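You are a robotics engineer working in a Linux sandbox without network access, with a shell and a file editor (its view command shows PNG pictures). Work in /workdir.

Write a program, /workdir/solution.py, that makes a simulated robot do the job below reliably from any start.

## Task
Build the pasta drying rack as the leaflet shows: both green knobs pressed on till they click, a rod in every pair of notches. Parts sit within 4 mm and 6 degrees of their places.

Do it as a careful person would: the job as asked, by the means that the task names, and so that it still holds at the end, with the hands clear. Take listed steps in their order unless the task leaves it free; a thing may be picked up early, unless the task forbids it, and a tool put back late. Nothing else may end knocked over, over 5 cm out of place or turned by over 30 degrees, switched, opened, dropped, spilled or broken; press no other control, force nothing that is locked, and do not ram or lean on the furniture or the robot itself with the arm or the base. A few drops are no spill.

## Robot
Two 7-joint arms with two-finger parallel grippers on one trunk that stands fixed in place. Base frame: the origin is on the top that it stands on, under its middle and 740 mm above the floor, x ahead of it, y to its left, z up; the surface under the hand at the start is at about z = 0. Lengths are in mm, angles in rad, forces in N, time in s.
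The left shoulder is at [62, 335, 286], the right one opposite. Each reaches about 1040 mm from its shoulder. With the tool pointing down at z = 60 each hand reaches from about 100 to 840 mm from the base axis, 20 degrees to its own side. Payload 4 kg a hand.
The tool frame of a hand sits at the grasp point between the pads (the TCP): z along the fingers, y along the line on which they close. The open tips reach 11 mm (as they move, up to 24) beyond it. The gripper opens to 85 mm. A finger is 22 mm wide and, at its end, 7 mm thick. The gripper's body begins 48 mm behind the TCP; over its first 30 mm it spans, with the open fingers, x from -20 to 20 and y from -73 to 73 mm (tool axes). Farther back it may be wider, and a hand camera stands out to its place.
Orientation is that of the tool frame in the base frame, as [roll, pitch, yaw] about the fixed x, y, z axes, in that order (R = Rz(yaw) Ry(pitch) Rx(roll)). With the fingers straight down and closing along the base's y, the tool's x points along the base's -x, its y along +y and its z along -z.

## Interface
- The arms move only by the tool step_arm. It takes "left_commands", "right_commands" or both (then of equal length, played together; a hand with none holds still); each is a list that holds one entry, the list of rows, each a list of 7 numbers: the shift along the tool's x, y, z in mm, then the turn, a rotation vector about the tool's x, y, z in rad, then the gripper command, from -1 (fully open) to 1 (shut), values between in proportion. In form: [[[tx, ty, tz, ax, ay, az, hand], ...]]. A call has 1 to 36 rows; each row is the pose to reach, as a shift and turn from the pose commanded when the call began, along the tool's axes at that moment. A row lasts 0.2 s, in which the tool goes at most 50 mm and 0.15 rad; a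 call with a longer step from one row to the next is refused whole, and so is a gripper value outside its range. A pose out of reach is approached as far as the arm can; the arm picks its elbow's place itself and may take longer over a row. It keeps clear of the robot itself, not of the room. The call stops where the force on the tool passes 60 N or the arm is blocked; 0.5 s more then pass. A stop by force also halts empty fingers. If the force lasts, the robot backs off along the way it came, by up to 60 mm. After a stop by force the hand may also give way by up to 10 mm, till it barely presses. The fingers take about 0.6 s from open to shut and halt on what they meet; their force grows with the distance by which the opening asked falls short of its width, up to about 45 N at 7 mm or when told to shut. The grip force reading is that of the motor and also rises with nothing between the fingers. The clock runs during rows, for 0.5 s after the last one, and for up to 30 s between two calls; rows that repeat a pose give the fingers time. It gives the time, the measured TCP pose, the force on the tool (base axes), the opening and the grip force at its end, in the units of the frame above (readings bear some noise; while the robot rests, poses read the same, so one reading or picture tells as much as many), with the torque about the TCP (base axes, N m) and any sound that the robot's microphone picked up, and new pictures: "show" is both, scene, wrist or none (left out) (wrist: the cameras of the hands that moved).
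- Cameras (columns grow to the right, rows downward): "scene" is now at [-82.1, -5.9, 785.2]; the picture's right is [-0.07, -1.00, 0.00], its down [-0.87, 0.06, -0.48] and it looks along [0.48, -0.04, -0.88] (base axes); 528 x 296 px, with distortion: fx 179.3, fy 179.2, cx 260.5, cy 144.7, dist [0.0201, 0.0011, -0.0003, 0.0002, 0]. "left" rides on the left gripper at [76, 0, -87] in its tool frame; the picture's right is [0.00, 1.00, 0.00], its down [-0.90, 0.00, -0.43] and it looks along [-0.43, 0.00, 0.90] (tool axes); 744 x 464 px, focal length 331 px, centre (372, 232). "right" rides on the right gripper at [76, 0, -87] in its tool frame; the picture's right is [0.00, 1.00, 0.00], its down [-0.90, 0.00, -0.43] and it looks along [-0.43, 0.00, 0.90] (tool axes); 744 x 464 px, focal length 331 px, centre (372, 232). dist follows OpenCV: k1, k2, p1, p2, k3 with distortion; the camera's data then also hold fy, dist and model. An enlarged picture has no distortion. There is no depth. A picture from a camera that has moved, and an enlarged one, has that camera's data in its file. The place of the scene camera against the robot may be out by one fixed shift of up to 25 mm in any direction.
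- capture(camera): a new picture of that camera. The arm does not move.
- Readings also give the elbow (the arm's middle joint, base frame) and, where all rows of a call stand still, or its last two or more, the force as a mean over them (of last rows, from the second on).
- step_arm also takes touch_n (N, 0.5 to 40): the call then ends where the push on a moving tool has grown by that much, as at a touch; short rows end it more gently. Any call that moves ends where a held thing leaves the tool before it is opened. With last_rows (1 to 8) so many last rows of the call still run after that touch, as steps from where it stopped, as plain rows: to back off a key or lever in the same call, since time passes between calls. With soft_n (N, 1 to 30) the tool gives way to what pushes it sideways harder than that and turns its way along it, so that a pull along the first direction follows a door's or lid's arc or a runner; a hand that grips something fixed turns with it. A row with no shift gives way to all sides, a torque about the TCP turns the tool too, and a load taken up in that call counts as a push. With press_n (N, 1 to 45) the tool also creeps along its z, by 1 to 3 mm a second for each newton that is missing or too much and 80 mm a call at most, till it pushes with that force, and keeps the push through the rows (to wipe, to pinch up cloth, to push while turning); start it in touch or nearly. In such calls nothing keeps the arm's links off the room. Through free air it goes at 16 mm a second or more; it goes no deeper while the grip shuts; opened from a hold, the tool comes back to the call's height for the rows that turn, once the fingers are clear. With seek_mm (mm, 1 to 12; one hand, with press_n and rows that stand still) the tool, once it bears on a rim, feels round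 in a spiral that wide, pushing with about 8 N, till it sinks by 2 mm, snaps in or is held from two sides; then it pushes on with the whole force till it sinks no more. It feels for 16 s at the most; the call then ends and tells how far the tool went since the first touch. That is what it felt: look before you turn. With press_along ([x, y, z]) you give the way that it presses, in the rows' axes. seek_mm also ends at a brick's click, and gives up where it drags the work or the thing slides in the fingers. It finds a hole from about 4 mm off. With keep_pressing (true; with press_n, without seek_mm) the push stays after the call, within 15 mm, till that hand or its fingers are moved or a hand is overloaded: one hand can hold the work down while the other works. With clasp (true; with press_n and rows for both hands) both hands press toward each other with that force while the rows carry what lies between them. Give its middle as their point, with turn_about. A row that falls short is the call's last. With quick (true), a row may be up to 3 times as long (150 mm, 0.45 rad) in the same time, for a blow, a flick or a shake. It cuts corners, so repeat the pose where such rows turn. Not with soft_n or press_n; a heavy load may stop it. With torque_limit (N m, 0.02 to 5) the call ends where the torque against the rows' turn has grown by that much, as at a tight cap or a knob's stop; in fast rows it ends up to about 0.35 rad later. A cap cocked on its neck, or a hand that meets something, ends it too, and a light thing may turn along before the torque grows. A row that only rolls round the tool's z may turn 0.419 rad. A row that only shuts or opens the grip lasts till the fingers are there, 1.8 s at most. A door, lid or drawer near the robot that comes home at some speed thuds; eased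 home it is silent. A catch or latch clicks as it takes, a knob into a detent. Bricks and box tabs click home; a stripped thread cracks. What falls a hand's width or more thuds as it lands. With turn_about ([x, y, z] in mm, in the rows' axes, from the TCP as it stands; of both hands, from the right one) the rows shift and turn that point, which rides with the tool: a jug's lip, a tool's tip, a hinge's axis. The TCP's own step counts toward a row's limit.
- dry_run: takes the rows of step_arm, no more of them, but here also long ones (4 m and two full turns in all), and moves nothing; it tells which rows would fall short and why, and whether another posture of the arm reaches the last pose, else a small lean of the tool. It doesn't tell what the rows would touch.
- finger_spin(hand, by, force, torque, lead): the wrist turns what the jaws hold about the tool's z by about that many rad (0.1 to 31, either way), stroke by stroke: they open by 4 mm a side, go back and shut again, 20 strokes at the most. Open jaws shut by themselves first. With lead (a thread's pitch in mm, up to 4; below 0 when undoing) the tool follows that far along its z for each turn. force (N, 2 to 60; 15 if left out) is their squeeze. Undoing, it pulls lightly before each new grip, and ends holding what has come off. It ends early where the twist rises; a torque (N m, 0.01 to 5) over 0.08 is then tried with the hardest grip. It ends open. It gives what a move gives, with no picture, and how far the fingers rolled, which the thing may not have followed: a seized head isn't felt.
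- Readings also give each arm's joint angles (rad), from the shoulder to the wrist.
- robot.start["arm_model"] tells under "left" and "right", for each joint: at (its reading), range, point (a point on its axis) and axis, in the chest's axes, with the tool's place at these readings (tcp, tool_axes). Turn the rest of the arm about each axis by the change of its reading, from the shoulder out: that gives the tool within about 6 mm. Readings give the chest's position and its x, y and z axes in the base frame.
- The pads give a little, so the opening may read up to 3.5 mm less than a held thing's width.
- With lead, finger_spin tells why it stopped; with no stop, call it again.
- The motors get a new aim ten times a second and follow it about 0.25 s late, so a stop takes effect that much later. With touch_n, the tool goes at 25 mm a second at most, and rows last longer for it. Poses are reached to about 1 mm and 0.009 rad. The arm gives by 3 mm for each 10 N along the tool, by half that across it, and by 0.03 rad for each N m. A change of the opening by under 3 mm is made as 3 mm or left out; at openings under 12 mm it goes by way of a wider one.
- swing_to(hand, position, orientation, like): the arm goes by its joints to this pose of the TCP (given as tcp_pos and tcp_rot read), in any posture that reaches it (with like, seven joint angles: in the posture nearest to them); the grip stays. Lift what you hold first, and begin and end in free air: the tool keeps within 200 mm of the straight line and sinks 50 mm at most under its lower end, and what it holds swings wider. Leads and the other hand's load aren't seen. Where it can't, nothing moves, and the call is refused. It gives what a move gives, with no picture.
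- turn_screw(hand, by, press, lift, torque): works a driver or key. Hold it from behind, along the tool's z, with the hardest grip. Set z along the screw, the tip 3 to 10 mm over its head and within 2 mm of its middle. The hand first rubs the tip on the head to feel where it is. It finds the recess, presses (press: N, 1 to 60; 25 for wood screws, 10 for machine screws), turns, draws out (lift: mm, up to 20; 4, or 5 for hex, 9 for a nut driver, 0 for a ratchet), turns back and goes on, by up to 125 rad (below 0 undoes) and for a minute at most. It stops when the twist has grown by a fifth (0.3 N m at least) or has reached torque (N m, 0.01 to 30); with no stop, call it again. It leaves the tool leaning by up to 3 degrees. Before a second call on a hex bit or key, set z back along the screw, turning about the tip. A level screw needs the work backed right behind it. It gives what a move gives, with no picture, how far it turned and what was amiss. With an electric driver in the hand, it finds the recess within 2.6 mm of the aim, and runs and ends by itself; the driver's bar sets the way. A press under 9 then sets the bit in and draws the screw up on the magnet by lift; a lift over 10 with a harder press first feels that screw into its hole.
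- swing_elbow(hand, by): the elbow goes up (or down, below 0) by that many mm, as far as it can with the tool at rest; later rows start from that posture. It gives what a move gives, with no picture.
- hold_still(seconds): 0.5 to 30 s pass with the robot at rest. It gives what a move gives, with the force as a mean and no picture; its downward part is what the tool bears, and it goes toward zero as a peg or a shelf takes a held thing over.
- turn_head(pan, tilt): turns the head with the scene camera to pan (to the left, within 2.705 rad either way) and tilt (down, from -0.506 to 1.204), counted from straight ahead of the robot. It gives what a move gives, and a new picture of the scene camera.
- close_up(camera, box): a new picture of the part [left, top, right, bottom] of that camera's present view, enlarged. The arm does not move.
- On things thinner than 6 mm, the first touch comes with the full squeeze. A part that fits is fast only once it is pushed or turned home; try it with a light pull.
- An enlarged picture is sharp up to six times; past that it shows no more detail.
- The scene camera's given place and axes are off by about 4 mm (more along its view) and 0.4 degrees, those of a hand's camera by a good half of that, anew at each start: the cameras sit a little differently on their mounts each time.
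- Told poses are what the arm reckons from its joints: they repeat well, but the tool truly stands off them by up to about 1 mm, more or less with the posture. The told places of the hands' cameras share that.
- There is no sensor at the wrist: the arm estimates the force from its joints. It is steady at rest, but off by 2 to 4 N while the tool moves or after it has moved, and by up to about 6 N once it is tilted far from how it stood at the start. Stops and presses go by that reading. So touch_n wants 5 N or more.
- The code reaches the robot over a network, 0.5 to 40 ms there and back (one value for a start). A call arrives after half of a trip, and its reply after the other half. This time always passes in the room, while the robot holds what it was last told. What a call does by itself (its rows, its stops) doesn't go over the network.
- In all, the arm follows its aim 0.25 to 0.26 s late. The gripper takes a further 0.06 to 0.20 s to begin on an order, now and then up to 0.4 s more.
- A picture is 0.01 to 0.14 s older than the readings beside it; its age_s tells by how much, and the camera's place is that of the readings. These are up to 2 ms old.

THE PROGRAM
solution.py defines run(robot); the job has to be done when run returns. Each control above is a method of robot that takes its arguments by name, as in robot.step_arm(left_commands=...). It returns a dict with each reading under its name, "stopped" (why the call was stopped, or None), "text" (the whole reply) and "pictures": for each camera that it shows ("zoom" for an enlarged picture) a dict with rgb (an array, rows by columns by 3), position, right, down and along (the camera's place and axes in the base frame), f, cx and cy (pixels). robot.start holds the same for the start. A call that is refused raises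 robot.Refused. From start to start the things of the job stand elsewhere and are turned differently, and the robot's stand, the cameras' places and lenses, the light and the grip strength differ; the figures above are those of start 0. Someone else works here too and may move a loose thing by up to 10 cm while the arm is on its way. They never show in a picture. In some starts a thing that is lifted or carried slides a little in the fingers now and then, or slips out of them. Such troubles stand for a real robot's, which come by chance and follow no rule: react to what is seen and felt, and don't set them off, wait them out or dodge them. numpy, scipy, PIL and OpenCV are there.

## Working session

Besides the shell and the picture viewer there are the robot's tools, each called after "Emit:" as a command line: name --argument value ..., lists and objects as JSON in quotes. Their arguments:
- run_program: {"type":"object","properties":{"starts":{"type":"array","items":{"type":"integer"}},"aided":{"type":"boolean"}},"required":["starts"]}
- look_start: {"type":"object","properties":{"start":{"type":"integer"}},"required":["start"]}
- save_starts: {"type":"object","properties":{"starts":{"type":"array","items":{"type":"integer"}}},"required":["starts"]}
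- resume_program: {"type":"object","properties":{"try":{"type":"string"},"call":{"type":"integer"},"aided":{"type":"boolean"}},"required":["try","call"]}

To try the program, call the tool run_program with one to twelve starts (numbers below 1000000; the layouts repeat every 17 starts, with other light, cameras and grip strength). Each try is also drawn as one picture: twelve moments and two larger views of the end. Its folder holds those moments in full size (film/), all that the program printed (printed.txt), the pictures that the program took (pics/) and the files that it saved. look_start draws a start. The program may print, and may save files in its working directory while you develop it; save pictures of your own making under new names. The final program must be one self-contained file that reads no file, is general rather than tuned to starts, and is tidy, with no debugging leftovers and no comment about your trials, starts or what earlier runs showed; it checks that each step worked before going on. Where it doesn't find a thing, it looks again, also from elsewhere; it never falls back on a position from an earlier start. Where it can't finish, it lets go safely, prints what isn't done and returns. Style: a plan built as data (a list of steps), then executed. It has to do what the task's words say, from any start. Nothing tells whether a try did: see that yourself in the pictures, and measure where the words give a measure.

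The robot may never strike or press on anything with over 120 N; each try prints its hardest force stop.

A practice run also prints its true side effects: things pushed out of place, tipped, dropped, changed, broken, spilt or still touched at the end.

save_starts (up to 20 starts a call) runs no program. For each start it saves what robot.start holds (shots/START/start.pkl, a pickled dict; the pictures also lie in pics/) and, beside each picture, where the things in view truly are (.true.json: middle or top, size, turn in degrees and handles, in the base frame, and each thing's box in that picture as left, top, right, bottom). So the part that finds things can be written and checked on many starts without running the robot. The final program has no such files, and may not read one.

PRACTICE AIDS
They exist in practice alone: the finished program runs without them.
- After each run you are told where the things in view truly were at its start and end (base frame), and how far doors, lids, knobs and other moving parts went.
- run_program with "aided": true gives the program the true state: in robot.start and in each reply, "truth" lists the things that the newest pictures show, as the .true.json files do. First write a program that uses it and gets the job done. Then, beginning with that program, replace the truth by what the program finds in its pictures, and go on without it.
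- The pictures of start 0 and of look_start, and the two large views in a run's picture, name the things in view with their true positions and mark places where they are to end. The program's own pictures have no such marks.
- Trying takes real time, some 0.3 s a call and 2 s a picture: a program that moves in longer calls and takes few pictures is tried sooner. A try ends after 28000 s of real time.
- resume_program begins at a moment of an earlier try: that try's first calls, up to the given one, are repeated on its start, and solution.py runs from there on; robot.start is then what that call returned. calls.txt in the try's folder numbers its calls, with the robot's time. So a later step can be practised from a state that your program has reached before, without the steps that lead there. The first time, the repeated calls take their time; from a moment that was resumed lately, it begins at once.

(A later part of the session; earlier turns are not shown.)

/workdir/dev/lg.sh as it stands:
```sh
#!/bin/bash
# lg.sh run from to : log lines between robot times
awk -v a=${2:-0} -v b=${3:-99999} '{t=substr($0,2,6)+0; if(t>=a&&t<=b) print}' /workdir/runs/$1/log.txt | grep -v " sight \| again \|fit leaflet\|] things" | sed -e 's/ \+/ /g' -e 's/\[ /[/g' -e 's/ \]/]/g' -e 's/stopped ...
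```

```bash
cd /workdir && bash dev/lg.sh 022_start64 250 700 230 | grep -v "inspect"
```

```text
[255.2] insert arm 1 short 0.2 rel [-1.2 -0.4 0.2] rpy[0. 0.4 0.2] F [-0.6 0.1 5.5]
[260.3] STEP arm 2 cpu 48
[260.3] choice right cost 1.4 thing [120. 115. 14.] grasp (57, 13) lean 0 tool [114.7 58.3 29.2] rpy[-180. 0. 85.1] setdown False q [1.3 0.44 0. 1.93 -0. 0.78 0.18]
[267.0] fit examine arm [119.6 116. 0.4] rpy[0. 0.1 85.] sup 0.95 fill 0.95 found 1414 miss 60 len 736 #21 moved [0.9 0.1 -0.3] rpy[-0. 0.1 -0.1] 
[274.2] fit held arm (1) [119.8 117.5 0.5] rpy[-0.1 -0.1 -95.1] sup 1.00 fill 0.97 found 432 miss 11 len 202 #22 moved [-2. 0.2 0.1] rpy[0. 0.1 -0.1]  grip [58.2 0.2 28.3] rpy[-180. -0.1 -179.9]
[279.0] reply right [284.5 102.6 313.1] rpy[179.6 -0.1 5.8] w 30.5 F [0.1 0.7 -0.4] ['heard: thud']
[279.0] DROPPED arm 2 [284.5 102.6 313.1] rpy[179.6 -0.1 5.8]
[280.6] TROUBLE Trouble('the part has slipped out') ['_carry_out:2220', 'carry_out:2079', '_insert2:2224', 'insert:1999', 'sight:1975', 'travel:1335']
[366.7] STEP arm 2 cpu 126
[366.7] choice left cost 6.7 thing [330. 91. 35.] grasp (-60.50000000000001, np.float64(2.9387521266228163)) lean -0.6 tool [397.4 108.8 51.4] rpy[180. 34.2 15.2] setdown True q [0.2 0.81 0. 1.38 -0.25 1.5 -0.37]
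[403.5] fit examine arm [330.2 90.3 48.1] rpy[180. 0.1 15.] sup 0.96 fill 0.63 found 912 miss 33 len 653 #30 moved [-0.1 0.3 -0.1] rpy[0. -0.3 0.1] 
[410.6] fit held arm (19) [336.7 92.8 11.6] rpy[-180. 29. -164.8] sup 0.87 fill 0.01 found 410 miss 28 len 438 #31 moved [-7.2 0.9 37.] rpy[0.1 -29. -0.1]  grip [-29.1 -0.9 68.3] rpy[0.3 -63.4 179.7]
[422.3] fit held arm (1) [218.8 498. 173.] rpy[-13.5 89.2 -73.8] sup 0.89 fill 0.88 found 751 miss 51 len 802 #32 moved [14.8 -0.7 2.7] rpy[0.1 -0.8 0.1]  grip [-33.4 -0.1 82.7] rpy[0.2 -64.2 180.]
[422.3] setdown [218.5 501.3 128.] rpy[60. 90. 0.]
[428.1] STEP arm 2 cpu 134
[428.1] choice right cost 7.4 thing [225. 490. 128.] grasp (0, np.float64(2.9387521266228163)) lean -0.6 tool [233.1 476. 137.1] rpy[-180. -55.6 120.] setdown True q [1.01 0.86 0. 1.35 -1.28 0.86 1.95]
[447.6] fit examine arm [225.4 471.2 145.7] rpy[-85. 90. 20.3] sup 0.31 fill 0.08 found 230 miss 936 len 882 #33 moved [-17.7 -9.1 29.5] rpy[-165.3 -0. 0.] 
[447.6] TROUBLE Trouble("the arm isn't where it was") ['_carry_out:2220', 'carry_out:2070', 'approach:1903', 'examine:1896']
[460.6] route right [[297.0, 366.0, 225.0], [158.0, -603.0, 398.0], [130.0, -670.0, 400.0]]
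[541.9] STEP arm 2 cpu 218
[541.9] choice right cost 4.4 thing [223. 410. 21.] grasp (57, 13) lean 0.35 tool [251.6 354. 37.1] rpy[-180. -20.1 117.4] setdown False q [1.19 0.8 -0. 1.28 -0.35 0.86 1.06]
[589.1] fit examine arm [222.8 410. 7.7] rpy[0. 0.1 117.5] sup 0.99 fill 0.94 found 1509 miss 38 len 789 #41 moved [0. -0.2 -0.5] rpy[0. 0.2 0.1] 
[595.9] fit held arm (1) [222.7 410.6 8.3] rpy[0.1 0. -62.5] sup 1.00 fill 0.97 found 407 miss 4 len 188 #42 moved [-0.9 0.1 0.6] rpy[0.1 -0.1 0.]  grip [49.3 0.1 48.4] rpy[-179.9 20.2 180.]
[602.9] fit held arm (1) [352.4 98.7 306.8] rpy[-0. -0.6 179.6] sup 1.00 fill 0.98 found 703 miss 13 len 361 #43 moved [-0. -0. -0.1] rpy[-0. -0.3 0.]  grip [49.3 0.1 48.5] rpy[-180. 20.5 180.]
[605.3] fit held arm (1) [352. 31.2 283.6] rpy[-0.3 -0.1 179.6] sup 1.00 fill 0.98 found 707 miss 5 len 357 #44 moved [-0. -0. -0.] rpy[-0.1 -0. -0.]  grip [49.3 0. 48.6] rpy[179.9 20.5 -180.]
[605.3] fit mate post [351.1 63.8 22.] rpy[0.1 -0. 89.9] sup 0.98 fill 0.75 found 1687 miss 96 len 783 #45 moved [-0. 0.6 -0.2] rpy[0. 0.1 0.5] 
[610.6] insert arm 2 short 0.4 rel [-0.1 -1. 0.4] rpy[-0.4 0.3 -0.3] F [0. -0.7 4.2]
[615.6] STEP tie bar cpu 220
[615.6] choice left cost 0.1 thing [384. 278. 13.] grasp (-30, 6) lean 0.0 tool [390.3 248.2 33.5] rpy[-179.9 0.1 -78.6] setdown False q [0.19 0.41 0. 1.96 0. 0.77 1.18]
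[632.5] fit examine bar [383.9 275.9 7.9] rpy[-0.1 -0.2 101.3] sup 0.99 fill 0.91 found 1015 miss 6 len 798 #47 moved [-1.6 0.8 1.1] rpy[-0. -0.1 -0.1] 
[639.4] fit held bar (1) [382.8 275.3 7.7] rpy[0.1 -0.3 101.] sup 1.00 fill 1.00 found 273 miss 2 len 244 #48 moved [0.1 0.6 -0.2] rpy[0. -0.4 -0.4]  grip [-30.3 0.6 27.1] rpy[-180. 0.4 -179.6]
[641.0] route left [[390.0, 246.0, 97.0], [423.0, 324.0, 246.0], [379.0, 119.0, 330.0]]
[645.9] fit held bar (1) [378.3 148.5 303.6] rpy[-0.2 0.6 89.8] sup 1.00 fill 1.00 found 499 miss 0 len 425 #49 moved [0.2 0. 0.4] rpy[-0. 0.5 0.1]  grip [-30.5 0.6 26.7] rpy[180. -0.1 -179.8]
[645.9] route left [[379.0, 119.0, 330.0], [373.0, 37.0, 408.0], [324.0, -72.0, 311.0]]
[650.1] fit held bar (1) [323. -42. 283.3] rpy[0. 0.1 89.9] sup 1.00 fill 1.00 found 516 miss 0 len 434 #50 moved [-0. 0. -0.1] rpy[0. 0. 0.]  grip [-30.5 0.7 26.8] rpy[-180. -0.1 -179.8]
[650.1] fit mate post [350. -147.1 23.5] rpy[-0.2 -0. 89.9] sup 1.00 fill 0.92 found 323 miss 8 len 159 #51 moved [-1.3 0.3 1.4] rpy[-0.3 0. 0.3] 
[650.1] fit mate post [351. 63. 22.8] rpy[-0.1 -0. 89.9] sup 0.96 fill 0.21 found 332 miss 12 len 208 #52 moved [-0.8 0.1 0.9] rpy[-0.2 -0. 0.1] 
[654.5] insert tie bar short -1.4 rel [-0.4 0.1 -1.4] rpy[0. -0. -0.2] F [-1.1 -0.8 6.]
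[659.3] STEP knob 1 cpu 223
[659.3] choice left cost 1.1 thing [499. 361. 21.] grasp (0, 20) lean 0.0 tool [499.2 361.5 38.2] rpy[-180. -0. -1.9] setdown False q [-0.19 0.51 0. 1.75 0. 0.88 0.22]
[659.3] route left [[351.0, -73.0, 358.0], [392.0, 9.0, 384.0], [501.0, 411.0, 143.0]]
[668.0] fit examine knob [499.4 360.2 7.8] rpy[0. 0. -3.7] sup 0.97 fill 0.86 found 333 miss 16 len 349 #54 moved [0.2 -1.2 -0.1] rpy[0. 0. -1.7] 
[674.8] fit held knob (1) [499. 358.5 7.6] rpy[0.1 0.5 176.5] sup 1.00 fill 0.78 found 126 miss 0 len 126 #55 moved [0.2 0.8 -0.6] rpy[0.1 0.7 -0.]  grip [-0.3 0.8 30.6] rpy[-179.9 -0.7 -180.]
[676.0] route left [[499.0, 360.0, 73.0], [446.0, 174.0, 345.0], [350.0, -88.0, 341.0]]
[682.0] fit held knob (1) [349. -87.6 309.7] rpy[0. 0.3 89.9] sup 1.00 fill 0.91 found 134 miss 0 len 134 #56 moved [0.2 0. -0.4] rpy[0.1 0.2 -0.]  grip [-0.4 0.8 30.9] rpy[-179.8 -0.9 -180.]
[684.3] fit held knob (1) [349.3 -147.9 300.7] rpy[0. 0.2 89.9] sup 1.00 fill 0.92 found 169 miss 0 len 169 #57 moved [0. 0. -0.] rpy[0. -0.1 -0.]  grip [-0.5 0.8 30.9] rpy[-179.8 -0.8 -180.]
[684.3] fit mate post [349.9 -147. 22.4] rpy[-0.1 -0. 89.9] sup 0.97 fill 0.93 found 406 miss 18 len 275 #58 moved [0.1 0.1 -1.1] rpy[0.1 0. -0.1] 
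[688.1] reply left [350.2 -148.1 291.7] rpy[-179.9 0.7 -90.] w 24.8 F [-0.2 -1. 1.7] ["touch
[688.1] insert knob 1 short -0.1 rel [-0.1 -0.1 -0.1] rpy[0.1 0.1 0.2] F [-0.2 -1. 1.7]
[690.2] reply left [350.3 -148.9 290.2] rpy[-179.6 0.2 -90.] w 24.8 F [-0.8 0.6 18.3] ['heard: snap']
[696.7] STEP knob 2 cpu 225
[696.7] choice left cost 2.1 thing [516. 428. 13.] grasp (0, 20) lean 0.0 tool [515.6 428.5 30.6] rpy[-180. 0. -40.7] setdown False q [-0.27 0.63 -0. 1.55 0. 0.96 0.99]
[696.7] route left [[350.0, -149.0, 375.0], [394.0, -15.0, 431.0], [548.0, 466.0, 136.0]]
```

```bash
cd /workdir && ls && wc -l src/*.py && ls dev && cat dev/build.py
```

```text
dev
pics
runs
shots
solution.py
src
src_bak_021
start0
    88 src/a_geometry.py
   235 src/b_shapes.py
    94 src/c_kinematics.py
   328 src/d_vision.py
   239 src/e_search.py
   145 src/f_hand.py
   259 src/g_motion.py
   172 src/h_plan.py
   171 src/i_workshop.py
   405 src/j_builder.py
    39 src/z_run.py
  2175 total
base.py
build.py
cache_0.pkl
cache_1.pkl
cache_10.pkl
cache_11.pkl
cache_12.pkl
cache_13.pkl
cache_14.pkl
cache_15.pkl
cache_16.pkl
cache_2.pkl
cache_3.pkl
cache_4.pkl
cache_5.pkl
cache_6.pkl
cache_7.pkl
cache_8.pkl
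cache_9.pkl
colours.py
debug.py
drops.py
exp1.py
exp2.py
exp3.py
exp4.py
exp5.py
exp6.py
exp7.py
exp8.py
exp_common.py
k1.py
k2.py
k3.py
lg.sh
lib.py
mc.sh
meas.pkl
meas.py
mont.py
nominal.py
off1.out
off1.py
off2.py
off3.py
offlib.py
picsat.py
r1.py
r2.py
r3.py
resurvey.py
sim.py
sim2.py
sim3.py
sub.py
t1.py
t2.py
t3.py
t4.py
t5.py
t6.py
t7.py
t8.py
t9.py
import glob,sys,re
parts=[open(f).read().strip('\n') for f in sorted(glob.glob('/workdir/src/[a-z]_*.py'))]
s='\n\n\n'.join(parts)+'\n'
if 'final' in sys.argv: s=''.join(l for l in s.splitlines(True) if not l.lstrip().startswith('DEBUG('))
else: s+='\n\n'+open('/workdir/dev/debug.py').read()+''.join(open(a).read() for a in sys.argv[1:])
compile(s,'solution.py','exec'); open('/workdir/solution.py','w').write(s); print(len(s.splitlines()),'lines')
```

```bash
cd /workdir && cat src/g_motion.py
```

```text
# ----------------------------------------------------------------------------
# Moving without touching anything
# ----------------------------------------------------------------------------

TRAVEL_MARGIN = 25.0
SWIVELS = np.array([0.0, -0.45, 0.45])
TRUNK = np.r_[np.linspace((0, 0, 0, 48), (0, 0, 180, 48), 7), np.linspace((-15, 0, 220, 48), (-82, 0, 785, 70), 10)]


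def hand_spheres(width):
    """Spheres (x, y, z, radius) round the fingers, the gripper, its camera and the wrist, in the tool frame."""
    half, tip = width / 2, fingertip(width)
    finger = np.concatenate(
        [np.linspace((x, half + 3.5, tip - 3.5, 3.5), (x, half + 3.5, tip - 35, 3.5), 5) for x in (-7.5, 0, 7.5)]
        + [np.linspace((x, half + 9.5, tip - 11, 5), (x, half + 9.5, tip - 41, 5), 4) for x in (-3.5, 3.5)]
        + [np.linspace((x, half + 20, tip - 51, 14), (x, 58, -76, 16), 4) for x in (-4, 4)]
        + [[(x, half + y, tip, 0) for x in (-11, 11) for y in (0, 7)], [(0, 14, -68, 21), (0, 34, -78, 22)]])
    body = np.concatenate([np.linspace((0, 0, -110, 42), (0, 0, -275, 48), 6), [(0, 0, -WRIST_TO_TCP, 60)],
                           [(-40, 0, -96, 21), (-40, 0, -112, 21), (58, 0, -104, 19), (76, 0, -99, 20), (88, 0, -101, 20)],
                           np.linspace((56, -28, -151, 26), (56, 28, -151, 26), 3)])
    return np.r_[finger, finger * [1, -1, 1, 1], body]


def part_spheres(shape):
    """Spheres along the longest axis of a part."""
    low, high = shape.bounds
    half = (high - low) / 2
    radius = np.linalg.norm(np.sort(half)[:2])
    along = np.eye(3)[half.argmax()] * max(half.max() - 0.6 * radius, 0)
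    count = int(half.max() / 7) + 1
    return np.c_[np.linspace(low + half - along, low + half + along, count), np.full(count, radius)]


def carried(tools, spheres):
    """The spheres, given in the tool frame, at each of the tool poses."""
    centres = spheres[:, :3] @ tools[:, :3, :3].transpose(0, 2, 1) + tools[:, None, :3, 3]
    return np.concatenate([centres, np.broadcast_to(spheres[:, 3:], (*centres.shape[:2], 1))], axis=2)


def link_spheres(points):
    """Spheres round the upper arm and the forearm, from each posture's joint points."""
    shoulder, elbow, wrist = (np.c_[points[:, j], np.full(len(points), r)] for j, r in ((1, 60), (3, 58), (5, 50)))
    return np.stack([*np.linspace(shoulder, elbow, 7)[2:], *np.linspace(elbow, wrist, 6)[1:-1]], axis=1)


def stand_spheres(hand):
    """Spheres round the fixed stand of an arm and its shoulder."""
    x, y, z = hand.arm.shoulder
    return np.r_[np.linspace((x, y, 0, 54), (x, y, z - 90, 54), 7), [(x, y, z - 15, 82), (x, y, z + 50, 75)]]


def clearance(spheres, things, balls=None):
    """For each set of spheres, its least distance from the things and from other spheres."""
    centres = spheres[..., :3].reshape(-1, 3)
    least = np.full(len(centres), np.inf)
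    for thing in things:
        least = np.minimum(least, thing.shape.distance(apply(inverse(thing.pose), centres)))
    if balls is not None:
        least = np.minimum(least, (cdist(centres, balls[:, :3]) - balls[:, 3]).min(axis=1))
    return (least.reshape(spheres.shape[:-1]) - spheres[..., 3]).min(axis=-1)


def lowest(spheres):
    return (spheres[..., 2] - spheres[..., 3]).min(axis=-1)


class Way:
    """The search for a way between two postures of an arm.

    The way keeps clear of everything by a margin that grows away from its ends; where it is narrow, by a share of that.
    """

    def __init__(self, arms, hand, goal):
        self.arms, self.hand, self.share = arms, hand, 1.0
        self.ends = np.array([hand.joints, goal])
        self.end_points, room = self.points(self.ends), arms.room(hand, self.ends)
        self.allowed = np.minimum(0.7 * room, room - 3)

    def points(self, joints):
        return self.hand.arm.forward(np.array(joints))[0][:, :3, 3]

    def distances(self, some, others):
        return cdist(self.points(some), self.points(others)) / 200 + cdist(some, others)

    def is_clear(self, joints):
        away = np.maximum(cdist(self.points(joints), self.end_points) - 15, 0)
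        wanted = np.minimum(np.maximum(self.allowed, 0) + 0.15 * away, TRAVEL_MARGIN)
        return self.arms.room(self.hand, joints) >= (self.share * wanted + np.minimum(self.allowed + 0.3 * away, 0)).min(axis=1)

    def advance(self, start, end):
        """The end posture if the straight way to it is free, else one well short of where it is blocked."""
        joints = self.hand.arm.between(start, end, 15, 0.07)
        clear = self.is_clear(joints)
        return end if clear.all() else joints[int(0.7 * clear.argmin())]

    def detours(self):
        """Postures above the line between the ends, scattered round it, and drawn lengthwise from the start."""
        hand, random = self.hand, self.arms.random
        along = hand.pose[:3, :3] @ Thing(hand.held.kind, hand.grip).axis if hand.held else hand.pose[:3, 0]
        lifts = [(share, Z * height) for share in np.linspace(0, 1, 5) for height in range(50, 400, 60)]
        draws = [(0, along * length + Z * height) for length in range(-270, 271, 60) for height in (-25, 0, 120, 240)]
        sizes = np.minimum(random.uniform(0.15, 1.8, (300, 1)), 1)
        scattered = zip(random.uniform(-0.5, 1.5, 300).clip(0, 1), sizes * random.uniform((-170, -170, -30), (170, 170, 330), (300, 3)))
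        shares, moves = (np.array(column) for column in zip(*lifts, *draws, *scattered))
        joints = self.ends[0] + shares[:, None] * (self.ends[1] - self.ends[0])
        tools = hand.arm.forward(joints)[0]
        tools[:, :3, 3] += moves
        tools[-150:, :3, :3] = Rotation.from_rotvec(sizes[-150:] * random.normal(0, 0.2, (150, 3))).as_matrix() @ tools[-150:, :3, :3]
        joints, reached = hand.arm.polish(tools, joints)
        return joints[reached & (hand.arm.slack(joints) > 0.08) & (tools[:, 2, 3] < 620)]

    def variants(self, count):
        """Postures at random round both ends, the tool pointing more or less down."""
        arm, random = self.hand.arm, self.arms.random
        joints = self.ends[random.integers(2, size=count)] + random.normal(0, [0.3, 0.3, 0.1, 0.3, 0.3, 0.3, 0.9], (count, 7))
        return joints[(arm.slack(joints) > 0.08) & (arm.forward(joints)[0][:, 2, 2] < -0.6)]

    def shortest(self, stops):
        """The shortest free way that goes by some of these postures, roomy ones by choice; None if none is found."""
        tightness = 40 / np.r_[99, 99, np.clip(self.arms.room(self.hand, stops), TRAVEL_MARGIN, 99)]
        nodes, cleared = np.r_[self.ends, stops], set()
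        cost = self.distances(nodes, nodes) * (tightness + tightness[:, None]) + 0.8
        for _ in range(250):
            previous, path = dijkstra(cost, indices=1, return_predecessors=True)[1], [0]
            if previous[0] < 0:
                break
            while path[-1] != 1:
                path.append(previous[path[-1]])
            for leg in zip(path, path[1:]):
                if leg not in cleared and not np.array_equal(self.advance(*nodes[list(leg)]), nodes[leg[1]]):
                    cost[leg] = cost[leg[::-1]] = 0
                    break
                cleared.add(leg)
            else:
                return nodes[path]
        return None

    def threaded(self, targets):
        """A way found by growing free branches from both ends toward the targets till two meet; None if none do."""
        trees = [[[end]] for end in self.ends]
        for target in targets:
            tips = []
            for tree in sorted(trees, key=len):
                branch = tree[self.distances([target], [branch[-1] for branch in tree]).argmin()]
                target = self.advance(branch[-1], target)
                if np.array_equal(target, branch[-1]):
                    break
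                tree.append(branch + [target])
                tips.append(target)
            if len(tips) == 2 and np.array_equal(*tips):
                return np.array(trees[0][-1] + trees[1][-1][-2::-1])
        return None

    def find(self):
        """The postures at the corners of the way."""
        for self.share in (1.0, 0.8, 0.6, 0.45, 0.3, 0.2):
            if np.array_equal(self.advance(*self.ends), self.ends[1]):
                return self.ends
            detours = self.detours()
            way = self.shortest(detours[self.is_clear(detours)])
            if way is None:
                way = self.threaded(self.arms.random.permutation(np.r_[detours, self.variants(900)]))
                shorter = None if way is None else self.shortest(way[1:-1])
                way = way if shorter is None else shorter
            if way is not None:
                return way
        raise Trouble("there is no free way")


class Arms:
    """Both arms among the things on the table."""

    def __init__(self, robot):
        readings = dict(robot.start)
        self.hands = [Hand(robot, name, readings) for name in HANDS]
        self.things = [Thing("unseen", np.eye(4)), Thing("wall", np.eye(4))]
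        self.stands = np.concatenate([TRUNK] + [stand_spheres(hand) for hand in self.hands])
        self.random = np.random.default_rng(0)

    def other(self, hand):
        return self.hands[hand is self.hands[0]]

    def obstacles(self, *ignored):
        return [thing for thing in self.things if thing not in ignored]

    def load(self, hand):
        """Spheres round the hand and what it holds, in the tool frame."""
        spheres = hand_spheres(hand.width if hand.held else hand.opening)
        return np.r_[spheres, carried(hand.grip[None], part_spheres(hand.held.shape))[0]] if hand.held else spheres

    def room(self, hand, joints):
        """How far the arm and its load are, in each posture, from the table, the things and the rest of the robot."""
        other, things = self.other(hand), self.obstacles(hand.held)
        tools, points, _ = other.arm.forward(other.joints[None])
        rest = np.r_[link_spheres(points)[0], carried(tools, self.load(other)[-16:])[0], carried(tools, np.array([[0, 0, -40, 80]]))[0]]
        tools, points, _ = hand.arm.forward(joints)
        load, links = carried(tools, self.load(hand)), link_spheres(points)
        front, upper_arm = load[:, -36:, None], links[:, None, :3]
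        own = np.linalg.norm((front - upper_arm)[..., :3], axis=3) - (front + upper_arm)[..., 3]
        return np.min([clearance(load, things, np.r_[rest, self.stands]), lowest(load) - BOARD_TOP, own.min(axis=(1, 2)),
                       clearance(links, things, np.r_[rest, TRUNK, stand_spheres(other)])], axis=0)

    def postures(self, hand, paths):
        """For each short path of tool poses: the best posture at its start, and a cost (infinite without one)."""
        count, length = paths.shape[:2]
        paths, swivels = np.repeat(paths, len(SWIVELS), axis=0), np.tile(SWIVELS, count)
        first, slack = hand.arm.solve(paths[:, 0], swivels)
        joints = first.copy()
        for k in range(length):
            alive = np.flatnonzero(slack > 0.06)
            if len(alive):
                joints[alive], reached = hand.arm.polish(paths[alive, k], joints[alive], rounds=4)
                links = link_spheres(hand.arm.forward(joints[alive])[1])
                free = clearance(links, self.obstacles(hand.held), np.r_[TRUNK, stand_spheres(self.other(hand))]) > 20
                slack[alive] = np.where(reached & free, np.minimum(slack[alive], hand.arm.slack(joints[alive])), -1)
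        cost = np.where(slack > 0.06, 8 * np.maximum(0.35 - slack, 0) + 1.5 * np.abs(swivels), np.inf).reshape(count, -1)
        best = cost.argmin(axis=1)
        return first.reshape(count, -1, 7)[np.arange(count), best], cost.min(axis=1)

    def travel(self, hand, target, joints=None, onward=()):
        """Takes the tool to the target through free air, into a posture from which it can reach the onward poses."""
        if joints is None:
            (joints,), (cost,) = self.postures(hand, np.array([[target, *onward]]))
            if not np.isfinite(cost):
                raise Trouble("a pose is out of reach")
        distance, angle = gap(hand.pose, target)
        near = distance < 260 and angle < 0.6 and hand.can_reach([target, *onward]) is not None
        route = Way(self, hand, hand.can_reach([target]) if near else joints).find()
        DEBUG('route', hand, route)
        for leg, (start, end) in enumerate(zip(route, route[1:]), 2):
            tools = hand.arm.forward(hand.arm.between(start, end, 40, 0.125))[0]
            if leg == len(route):
                tools[-1] = target
            if hand.follow(tools[1:]):
                raise Trouble("the part has slipped out" if hand.held and hand.width < 4 else "a move was stopped")
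            if not hand.is_at(tools[-1]):
                hand.swing(tools[-1], end)
        if hand.can_reach(onward or [target]) is None:
            hand.swing(target, joints)

    def park(self, hand):
        """Takes a hand out of the other one's way."""
        spot = tool_down((130, 670 * hand.side, 400), 0.6 * hand.side)
        if not hand.is_at(spot):
            self.travel(hand, spot)

    def rate(self, hand, paths, opening, ignored, floor):
        """For each path of tool poses: a cost (infinite if the hand would touch or not reach), and its first posture."""
        spheres = carried(paths.reshape(-1, 4, 4), hand_spheres(opening))
        room = clearance(spheres, self.obstacles(*ignored), self.stands).reshape(len(paths), -1).min(axis=1)
        height = lowest(spheres).reshape(len(paths), -1).min(axis=1)
        wrists = paths[..., :3, 3] - WRIST_TO_TCP * paths[..., :3, 2]
        in_front = (wrists[..., 0] > np.where(wrists[..., 1] * hand.side > 450, -200, 0)).all(axis=1)
        free = (room > 0.5) & (height > floor + 0.8) & in_front
        cost, joints = np.full(len(paths), np.inf), np.zeros((len(paths), 7))
        if free.any():
            joints[free], cost[free] = self.postures(hand, paths[free])
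        turning, slant = 0.12 * np.abs(joints - hand.joints)[:, 4:].max(axis=1), 7 * np.abs(paths[:, 0, 2, 1])
        return cost + 4 * ramp(-room, -14, 0) + 0.7 * (height < BOARD_TOP + 1) + turning + slant, joints
```

```bash
cd /workdir && cat src/h_plan.py src/i_workshop.py src/z_run.py
```

```text
# ----------------------------------------------------------------------------
# How each kind of part is handled, and the plan
# ----------------------------------------------------------------------------


@dataclass(eq=False)
class Grasp:
    """The pads close along the frame's y over the point (x, z), the finger tips reaching depth beyond it."""
    point: tuple
    depth: float
    width: float
    lean: float = 0.0
    cost: float = 0.0
    frame: np.ndarray = field(default_factory=lambda: np.eye(4))

    @property
    def tool(self):
        """The tool's pose in the part's frame."""
        return (self.frame @ shift(self.point[0], 0, self.point[1]) @ TOOL_DOWN @ spin(Y, self.lean)
                @ shift(z=self.depth - fingertip(self.width)))

    @property
    def opening(self):
        return self.width + 13

    @property
    def release(self):
        return self.width + 9


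@dataclass
class Side:
    """A side of a stick as it lies on top: a frame at the stick's middle, and the stick's width and height."""
    frame: np.ndarray
    width: float
    height: float

    def grasp(self, x, lean, cost=0.0):
        """A grasp whose finger tips just clear what the stick lies on."""
        tips = 1.5 + self.height / 16 + 11 * abs(np.sin(lean))
        return Grasp((x, tips + 8 * np.cos(lean) - self.height / 2), 8, self.width, lean, cost, self.frame)

    def grasps(self, end):
        """Grasps all along the stick, up to this far from its middle."""
        return [self.grasp(share * end, lean, 0.5 + abs(share) + 2 * abs(lean))
                for share in (0, -0.55, 0.55, -1, 1) for lean in (0, -0.4, 0.4, -0.6, 0.75)]

    @property
    def slant(self):
        """The grasp by which the stick is stood on its end, or laid down from there."""
        return self.grasp(92, 0.87, 1.0)

    @property
    def rest(self):
        return inverse(self.frame), self.slant


def sides_of(width, height):
    return [Side(shift(z=height / 2) @ spin(X, k * QUARTER), *size) for k, size in enumerate([(width, height), (height, width)] * 2)]


def grasps_of(sides, end):
    return [grasp for side in sides for grasp in [side.slant, *side.grasps(end)]]


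@dataclass
class Handling:
    """grasps: the holds in which a part is put in place. shifts: those that serve only to set it down better.
    rests: how to set it down, the better way first, each with the grasp that takes it up again.
    symmetries: the moves that leave it as it is.
    entry: how far above its seat it meets its mates. play: how far off it may be and still go in.
    far_looks (any one), near_look: where it is held (toward the camera, aside, above the seat) for the
    camera to see it and its mates. marks: its own points that are looked at closely.
    lift: how far it is lifted straight up. push: the force by which it is felt to be home.
    drop: from how far above its seat it is let go instead.
    """
    grasps: list
    shifts: list
    rests: list
    symmetries: list
    entry: float
    play: float
    far_looks: list
    near_look: tuple
    marks: list
    lift: float = 62.0
    push: float = 10.0
    drop: float = 0.0


def turns(count):
    return [spin(Z, 2 * np.pi * k / count) for k in range(count)]


UPRIGHT, ON_END = np.eye(4), spin(Y, -QUARTER)
POST_SIDE = Side(shift(z=100) @ spin(Y, -QUARTER), 24, 24)
ARM_SIDES, BAR_SIDES = sides_of(22, ARM_HEIGHT), sides_of(22, BAR_HEIGHT)
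POST_GRASPS = [Grasp((0, 190), 9, 24), Grasp((0, 190), 9, 24, 0.26, 1.0), Grasp((0, 190), 9, 24, -0.26, 0.8),
               Grasp((0, 188), 9, 24, -0.44, 1.6), Grasp((-3, 180), 7, 24, -0.61, 2.5)]
POST_SLANT = Grasp((-3, 140), 8, 24, -0.8, 1.0)
ARM_GRASPS = [Grasp((0, 13), 8.6, 22), Grasp((57, 13), 8.6, 22, 0, 0.5), Grasp((92, 13), 8.6, 22, 0, 1.8),
              *(Grasp((x, 13), 7, 22, lean, 1.2 + x / 60) for x in (0, 57, 92) for lean in (-0.35, 0.35))]
BAR_GRASPS = [Grasp((-30, 6), 3.4, 22), Grasp((-60, 6), 3.4, 22, 0, 0.8), Grasp((-30, 6), 1, 22, 0.3, 2.5),
              Grasp((-30, 6), 1, 22, -0.3, 2.5)]
KNOB_GRASPS = [Grasp((0, 20), 13.6, 25), Grasp((0, 20), 11, 25, 0.35, 1.5), Grasp((0, 20), 11, 25, -0.35, 1.5)]
KNOB_SLANTS = [Grasp((-2.6, 18), 7, 25, -0.61, 1.0), Grasp((0, 3), 4.5, 18, -2.18, 1.0)]
KNOB_SHIFTS = [*KNOB_SLANTS,
               *(Grasp((0, 19.5), 7 - 6 * abs(lean), 25, side * (KNOB_TILT + lean), 0.5 + 2 * abs(lean))
                 for side in (-1, 1) for lean in (0, -0.3, 0.3, 0.6)),
               *(Grasp((0, 0), 3, KNOB_HEIGHT, 0, 3.0, shift(z=13) @ spin(X, side * QUARTER)) for side in (-1, 1)),
               *(Grasp((0, 6), 10 - 8 * abs(lean), 25, np.pi + lean, 1.0 + abs(lean)) for lean in (0, -0.4, 0.4))]
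ROD_GRASPS = [Grasp((-50, 0), 12, 12), Grasp((-50, 0), 4.5, 12, 0, 1.5), Grasp((-70, 0), 4.5, 12, 0, 2.0),
              *(Grasp((-50, 0), 1.8, 12, lean, 4.0) for lean in (-0.3, 0.3))]
HANDLING = {
    "post": Handling(
        POST_GRASPS, [POST_SLANT, *POST_SIDE.grasps(85), *replace(POST_SIDE, frame=POST_SIDE.frame @ spin(Z, np.pi)).grasps(85)],
        rests=[(UPRIGHT, POST_GRASPS[0]), (spin(Y, QUARTER), POST_SLANT)], symmetries=turns(4),
        entry=30, play=2.0, far_looks=[(-15, 25, 75), (-15, -25, 75)], near_look=(0, 0, 45), marks=[(0, 0, 0), (0, 0, 60)]),
    "arm": Handling(
        ARM_GRASPS, grasps_of(ARM_SIDES, 110),
        rests=[(UPRIGHT, ARM_GRASPS[1]), (ON_END, ARM_SIDES[0].slant), ARM_SIDES[1].rest, ARM_SIDES[2].rest], symmetries=turns(2),
        entry=49.5, play=2.0, far_looks=[(0, -35, 85)], near_look=(0, 32, 62), marks=[(-30, 0, 26), (0, 0, 26)]),
    "bar": Handling(
        BAR_GRASPS, grasps_of(BAR_SIDES[:2], 105),
        rests=[(UPRIGHT, BAR_GRASPS[0]), (ON_END, BAR_SIDES[0].slant), BAR_SIDES[1].rest],
        symmetries=turns(2) + [turn @ shift(z=BAR_HEIGHT) @ spin(X, np.pi) for turn in turns(2)],
        entry=23.5, play=1.3, far_looks=[(-190, -28, 55), (-110, -55, 60), (-40, -80, 120), (-40, 80, 120)], near_look=(0, 28, 36),
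        marks=[(-120, 0, 12), (-95, 0, 12)], push=8.0),
    "knob": Handling(
        KNOB_GRASPS, KNOB_SHIFTS,
        rests=[(UPRIGHT, KNOB_GRASPS[0]), (spin(Y, KNOB_TILT), KNOB_SLANTS[0]), (spin(X, np.pi), KNOB_SLANTS[1])], symmetries=turns(24),
        entry=11, play=1.2, far_looks=[(-60, 0, 48)], near_look=(0, 0, 39), marks=[(0, 0, 5), (0, 0, 21)], lift=35.0, push=6.0),
    "rod": Handling(
        ROD_GRASPS, Side(np.eye(4), 12, 12).grasps(115),
        rests=[(UPRIGHT, ROD_GRASPS[1])], symmetries=[turn @ spin(X, roll) for roll in (0, -0.25, 0.25, -0.5, 0.5) for turn in turns(2)],
        entry=10, play=2.0, far_looks=[(-190, 0, 65), (-90, 0, 90), (0, -80, 140), (0, 80, 140)], near_look=(0, 0, 40),
        marks=[(-135, 0, 0), (-110, 0, 0)], lift=85.0, push=6.0, drop=2.5),
}


@dataclass
class Step:
    """A part of this kind goes to this point of its mate, or midway between these points of its two mates."""
    name: str
    kind: str
    mates: tuple
    point: tuple
    turn: float = 0.0
    clicks: bool = False

    def mouths(self, built):
        """Where the part first meets each mate."""
        return np.array([apply(built[mate].pose, self.point + HANDLING[self.kind].entry * Z) for mate in self.mates])

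    def goal(self, built):
        mouths = self.mouths(built)
        heading = yaw_of(built["base"].pose) if len(mouths) == 1 else np.arctan2(*(mouths[1] - mouths[0])[1::-1])
        return shift(*mouths.mean(axis=0) - HANDLING[self.kind].entry * Z) @ spin(Z, heading + self.turn)


# The rods go to the two sides by turns, so that the rack stays balanced.
PLAN = [
    Step("post 1", "post", ("base",), (-POST_SPAN, 0, SLAB_TOP)),
    Step("post 2", "post", ("base",), (POST_SPAN, 0, SLAB_TOP)),
    Step("arm 1", "arm", ("post 1",), (0, 0, SHOULDER), turn=QUARTER),
    Step("arm 2", "arm", ("post 2",), (0, 0, SHOULDER), turn=QUARTER),
    Step("tie bar", "bar", ("post 1", "post 2"), (0, 0, SHOULDER + ARM_HEIGHT)),
    Step("knob 1", "knob", ("post 1",), (0, 0, SHOULDER + ARM_HEIGHT + BAR_HEIGHT + 0.5), clicks=True),
    Step("knob 2", "knob", ("post 2",), (0, 0, SHOULDER + ARM_HEIGHT + BAR_HEIGHT + 0.5), clicks=True),
    *(Step(f"rod {number}", "rod", ("arm 1", "arm 2"), (notch, 0, NOTCH_FLOOR + ROD_RADIUS))
      for number, notch in enumerate(sorted(NOTCHES, key=abs), 1)),
]
# ----------------------------------------------------------------------------
# Keeping track of where everything is
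# ----------------------------------------------------------------------------

# Where the left hand looks from (x, y, z, heading); the right hand mirrors it.
VANTAGES = [(300, 560, 380, 1.57), (410, 350, 370, 1.57), (400, 330, 380, 0), (250, 130, 380, 1.0), (400, 90, 370, -1.57)]
MORE_VANTAGES = [(450, 600, 400, 0.6), (330, 450, 420, -0.7), (470, 180, 400, 0.3), (150, 60, 420, 0.5), (330, 0, 430, -2.2)]


class Workshop(Arms):
    """The arms, with what they know of the rack and of the loose parts."""

    def __init__(self, robot):
        super().__init__(robot)
        self.built = {}
        self.views = []
        self.bare = None
        self.doubted = []
        self.has_lifted = False

    def loose(self, kind):
        taken = [*self.built.values(), *(hand.held for hand in self.hands)]
        return [thing for thing in self.things if thing.kind == kind and thing not in taken]

    def missing(self):
        """How many parts of each kind are unaccounted for."""
        counts = {kind: sum(step.kind == kind for step in PLAN) - sum(t.kind == kind for t in self.things) for kind in HANDLING}
        return {kind: count for kind, count in counts.items() if count > 0}

    def around(self, *ignored):
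        """The things that may hide another in a picture."""
        held = [hand.held for hand in self.hands]
        return [thing for thing in self.obstacles(*ignored, *held) if thing.kind not in ("unseen", "wall")]

    def bareness(self, points):
        """Up to 1: how surely the table is bare round each of the points, less near its ends."""
        cells = np.clip((points[..., :2] - TABLE_AREA[0]) // CELL, 0, np.subtract(self.bare.shape[::-1], 1)).astype(int)
        return self.bare[cells[..., 1], cells[..., 0]] - 2 * ramp(np.abs(points[..., 1]), 500, 750)

    def look(self, hand, *targets, margin=14.0):
        """A picture, and an enlarged one of each set of points that it shows."""
        view = hand.look()
        zooms = [hand.zoom(view, points, margin) for points in targets]
        return [view] + [zoom for zoom in zooms if zoom is not None]

    def tour(self, vantages):
        """Pictures from the vantage points of both hands."""
        views = []
        for hand in sorted(self.hands, key=lambda hand: (hand.held is not None, hand.side)):
            self.park(self.other(hand))
            rise = max((self.load(hand)[:, 2:].sum(axis=1)).max() - 60, 0)
            for x, y, z, heading in vantages if hand.side > 0 else vantages[::-1]:
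                hand.opening = 0 if hand.held else 24
                try:
                    self.travel(hand, tool_down((x, y * hand.side, z + rise), heading * hand.side))
                except Trouble:
                    continue
                views.append(hand.look())
                views[-1].load = [Thing(hand.held.kind, hand.pose @ hand.grip)] if hand.held else []
        return views

    def circle(self, hand, height, shares):
        """Pictures from above the base, the wrist turned by these shares of its range."""
        self.park(self.other(hand))
        middle, views = (*self.built["base"].pose[:2, 3], height), []
        poses = np.array([tool_down(middle, heading) @ shift(x=-15) for heading in np.arange(-np.pi, np.pi, 0.26)])
        cost, joints = self.rate(hand, poses[:, None], hand.opening, (), 0)
        cost[self.room(hand, joints) < TRAVEL_MARGIN] = np.inf
        usable = [k for k in np.argsort(joints[:, 6]) if cost[k] < cost.min() + 1.5]
        for k in dict.fromkeys(usable[round(share * (len(usable) - 1))] for share in shares if usable):
            with suppress(Trouble):
                self.travel(hand, poses[k], joints[k])
                views.append(hand.look())
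        return views

    def survey(self):
        """Finds everything anew; where something isn't seen, looks from other places too."""
        views = []
        for hand in self.hands:
            if len(self.built) > 1 and not hand.held:
                hand.opening = 24
                views += self.circle(hand, 480, (0.3, 0.7))
        for vantages in (VANTAGES, MORE_VANTAGES):
            self.views = views = views + self.tour(vantages)
            if self.find_base():
                self.find_fixtures()
                self.find_rack()
                if self.find_loose(on_rack=self.has_lifted or vantages is MORE_VANTAGES):
                    return
        if not self.built:
            raise Trouble("the base isn't seen")

    def find_base(self):
        """Finds the base; what is built on it goes along. Returns whether it is seen."""
        if not self.built:
            base = first_base([hand.camera for hand in self.hands], self.views)
            self.built = {"base": base} if base else {}
            return base is not None
        base, *parts = self.built.values()
        places = [base.pose] + [sighting.fit.pose for sighting in resting(Overview(self.views), {"base": 1}, LOW_FLOORS)]
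        trials = []
        for place in places:
            place = place if abs(wrap(yaw_of(place) - yaw_of(base.pose))) < QUARTER else place @ spin(Z, np.pi)
            level = shift(*place[:2, 3]) @ spin(Z, yaw_of(place))
            moved = [Thing(part.kind, level @ inverse(base.pose) @ part.pose) for part in parts]
            trials.append(fit(base.shape, level, self.views, [5, 5, 0.3, 0.001, 0.001, 0.03], 7, moved))
        best = strongest(trials)
        DEBUG('fit', 'base again', best)
        if best.support < 0.5:
            return False
        change = best.pose @ inverse(base.pose)
        for thing in self.built.values():
            thing.pose = change @ thing.pose
        return True

    def find_fixtures(self):
        """Forgets where the parts were, and finds the leaflet and the bare table."""
        self.bare = cv2.erode(cv2.blur(Overview(self.views).slice("table", 0), (5, 5)), np.ones((25, 25)))
        leaflet = find_leaflet(self.views)
        kept = ("wall", "holder") if leaflet else ("wall", "holder", "leaflet")
        self.things = [thing for thing in self.things if thing.kind in kept]
        self.things += filter(None, [leaflet, self.built["base"], *(hand.held for hand in self.hands)])

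    def find_rack(self):
        """Finds the parts that are in their places, or nearly."""
        for step in PLAN:
            expected = self.built.pop(step.name, None)
            if all(mate in self.built for mate in step.mates):
                part, others = Thing(step.kind, step.goal(self.built)), list(self.built.values())
                views = best_views(self.views, part.shape, part.pose, others)
                if expected and not views:
                    self.built[step.name] = part
                if step.name in self.built or self.inspect(step, part, views, others, 0.42 if expected else 0.7):
                    self.things.append(part)

    def inspect(self, step, part, views, others, enough):
        """Looks for the part in the step's place and counts it as built if it sits well. Returns whether it is seen."""
        goal = step.goal(self.built)
        result = fit_sliding(Thing(part.kind, goal), views, [3, 3, 1.5, 0.01, 0.02, 0.04], 5, others, span=30 * (part.kind == "rod"))
        DEBUG('fit', 'inspect ' + step.name, result, Thing(part.kind, goal), views, others)
        if result.length < 20 or result.support < enough or result.fill < 0.2:
            return False
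        part.pose, error = result.pose, inverse(goal) @ result.pose
        aside = abs(error[0, 3]) if part.kind == "rod" else 0
        if aside < 3 and error[2, 3] < 5 and error[2, 2] > np.cos(0.09):
            self.built[step.name] = part
        return True

    def find_loose(self, on_rack):
        """Finds the missing parts on the table and, if asked, on and against the rack. Returns whether all are surely found."""
        wanted, known = self.missing(), self.around()
        table = Overview(self.views, known)
        sightings = list(resting(table, wanted, LOW_FLOORS))
        if on_rack:
            rack = Overview(self.views, known, self.built["base"].middle[:2] + [[-300], [300]])
            sightings += [*resting(rack, wanted, HIGH_FLOORS, 0.8), *leaning(rack, wanted, 0.8)]
        found = likeliest(sightings, wanted, table, self.doubted)
        self.things += found
        if not any(thing.kind == "holder" for thing in self.things):
            self.things += [Thing("holder", shift(z=BOARD_TOP - post.bottom) @ post.pose) for post in self.loose("post") if post.axis[2] > 0.98]
        DEBUG('things', self)
        return not self.missing() and not any(same_thing(*pair) for pair in itertools.product(found, self.doubted))

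    def tune_cameras(self):
        """Calibrates the hand cameras finely, on the base seen from close by and from several sides."""
        base = self.built["base"]
        views = [view for hand in self.hands for view in self.circle(hand, 190, (0, 0.33, 0.67, 1))]
        if fit(base.shape, base.pose, views, [3, 3, 0.3, 0.001, 0.001, 0.02], 5, self.around(base)).support < 0.5:
            raise Trouble("the base isn't where it was")
        calibrate([hand.camera for hand in self.hands], self.views + views, base, self.around(base))
        DEBUG('cameras', self, self.views + views)
# ----------------------------------------------------------------------------
# The job
# ----------------------------------------------------------------------------

MOST_GOES, MOST_SURVEYS = 8, 16


def work(builder):
    """Carries out the plan. Everything is surveyed at first, after each setback, and at the end as a check."""
    goes, tuned = dict.fromkeys((step.name for step in PLAN), 0), False
    for _ in range(MOST_SURVEYS):
        try:
            builder.survey()
            if not tuned:
                builder.tune_cameras()
                tuned = True
            if all(map(builder.is_done, PLAN)):
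                return
            for step in itertools.filterfalse(builder.is_done, PLAN):
                while not builder.is_done(step):
                    if goes[step.name] == MOST_GOES:
                        return
                    goes[step.name] += 1
                    DEBUG('step', step, builder)
                    builder.carry_out(step)
                builder.setbacks = 0
        except Trouble as trouble:
            print(f"Setback: {trouble}.")
            DEBUG('trouble', trouble, builder)
            builder.setbacks += 1
            builder.back_off()


def run(robot):
    builder = Builder(robot)
    work(builder)
    builder.leave()
    left = [step.name for step in PLAN if not builder.is_done(step)]
    print("Not done: " + ", ".join(left) + "." if left else "The rack is built.")
```

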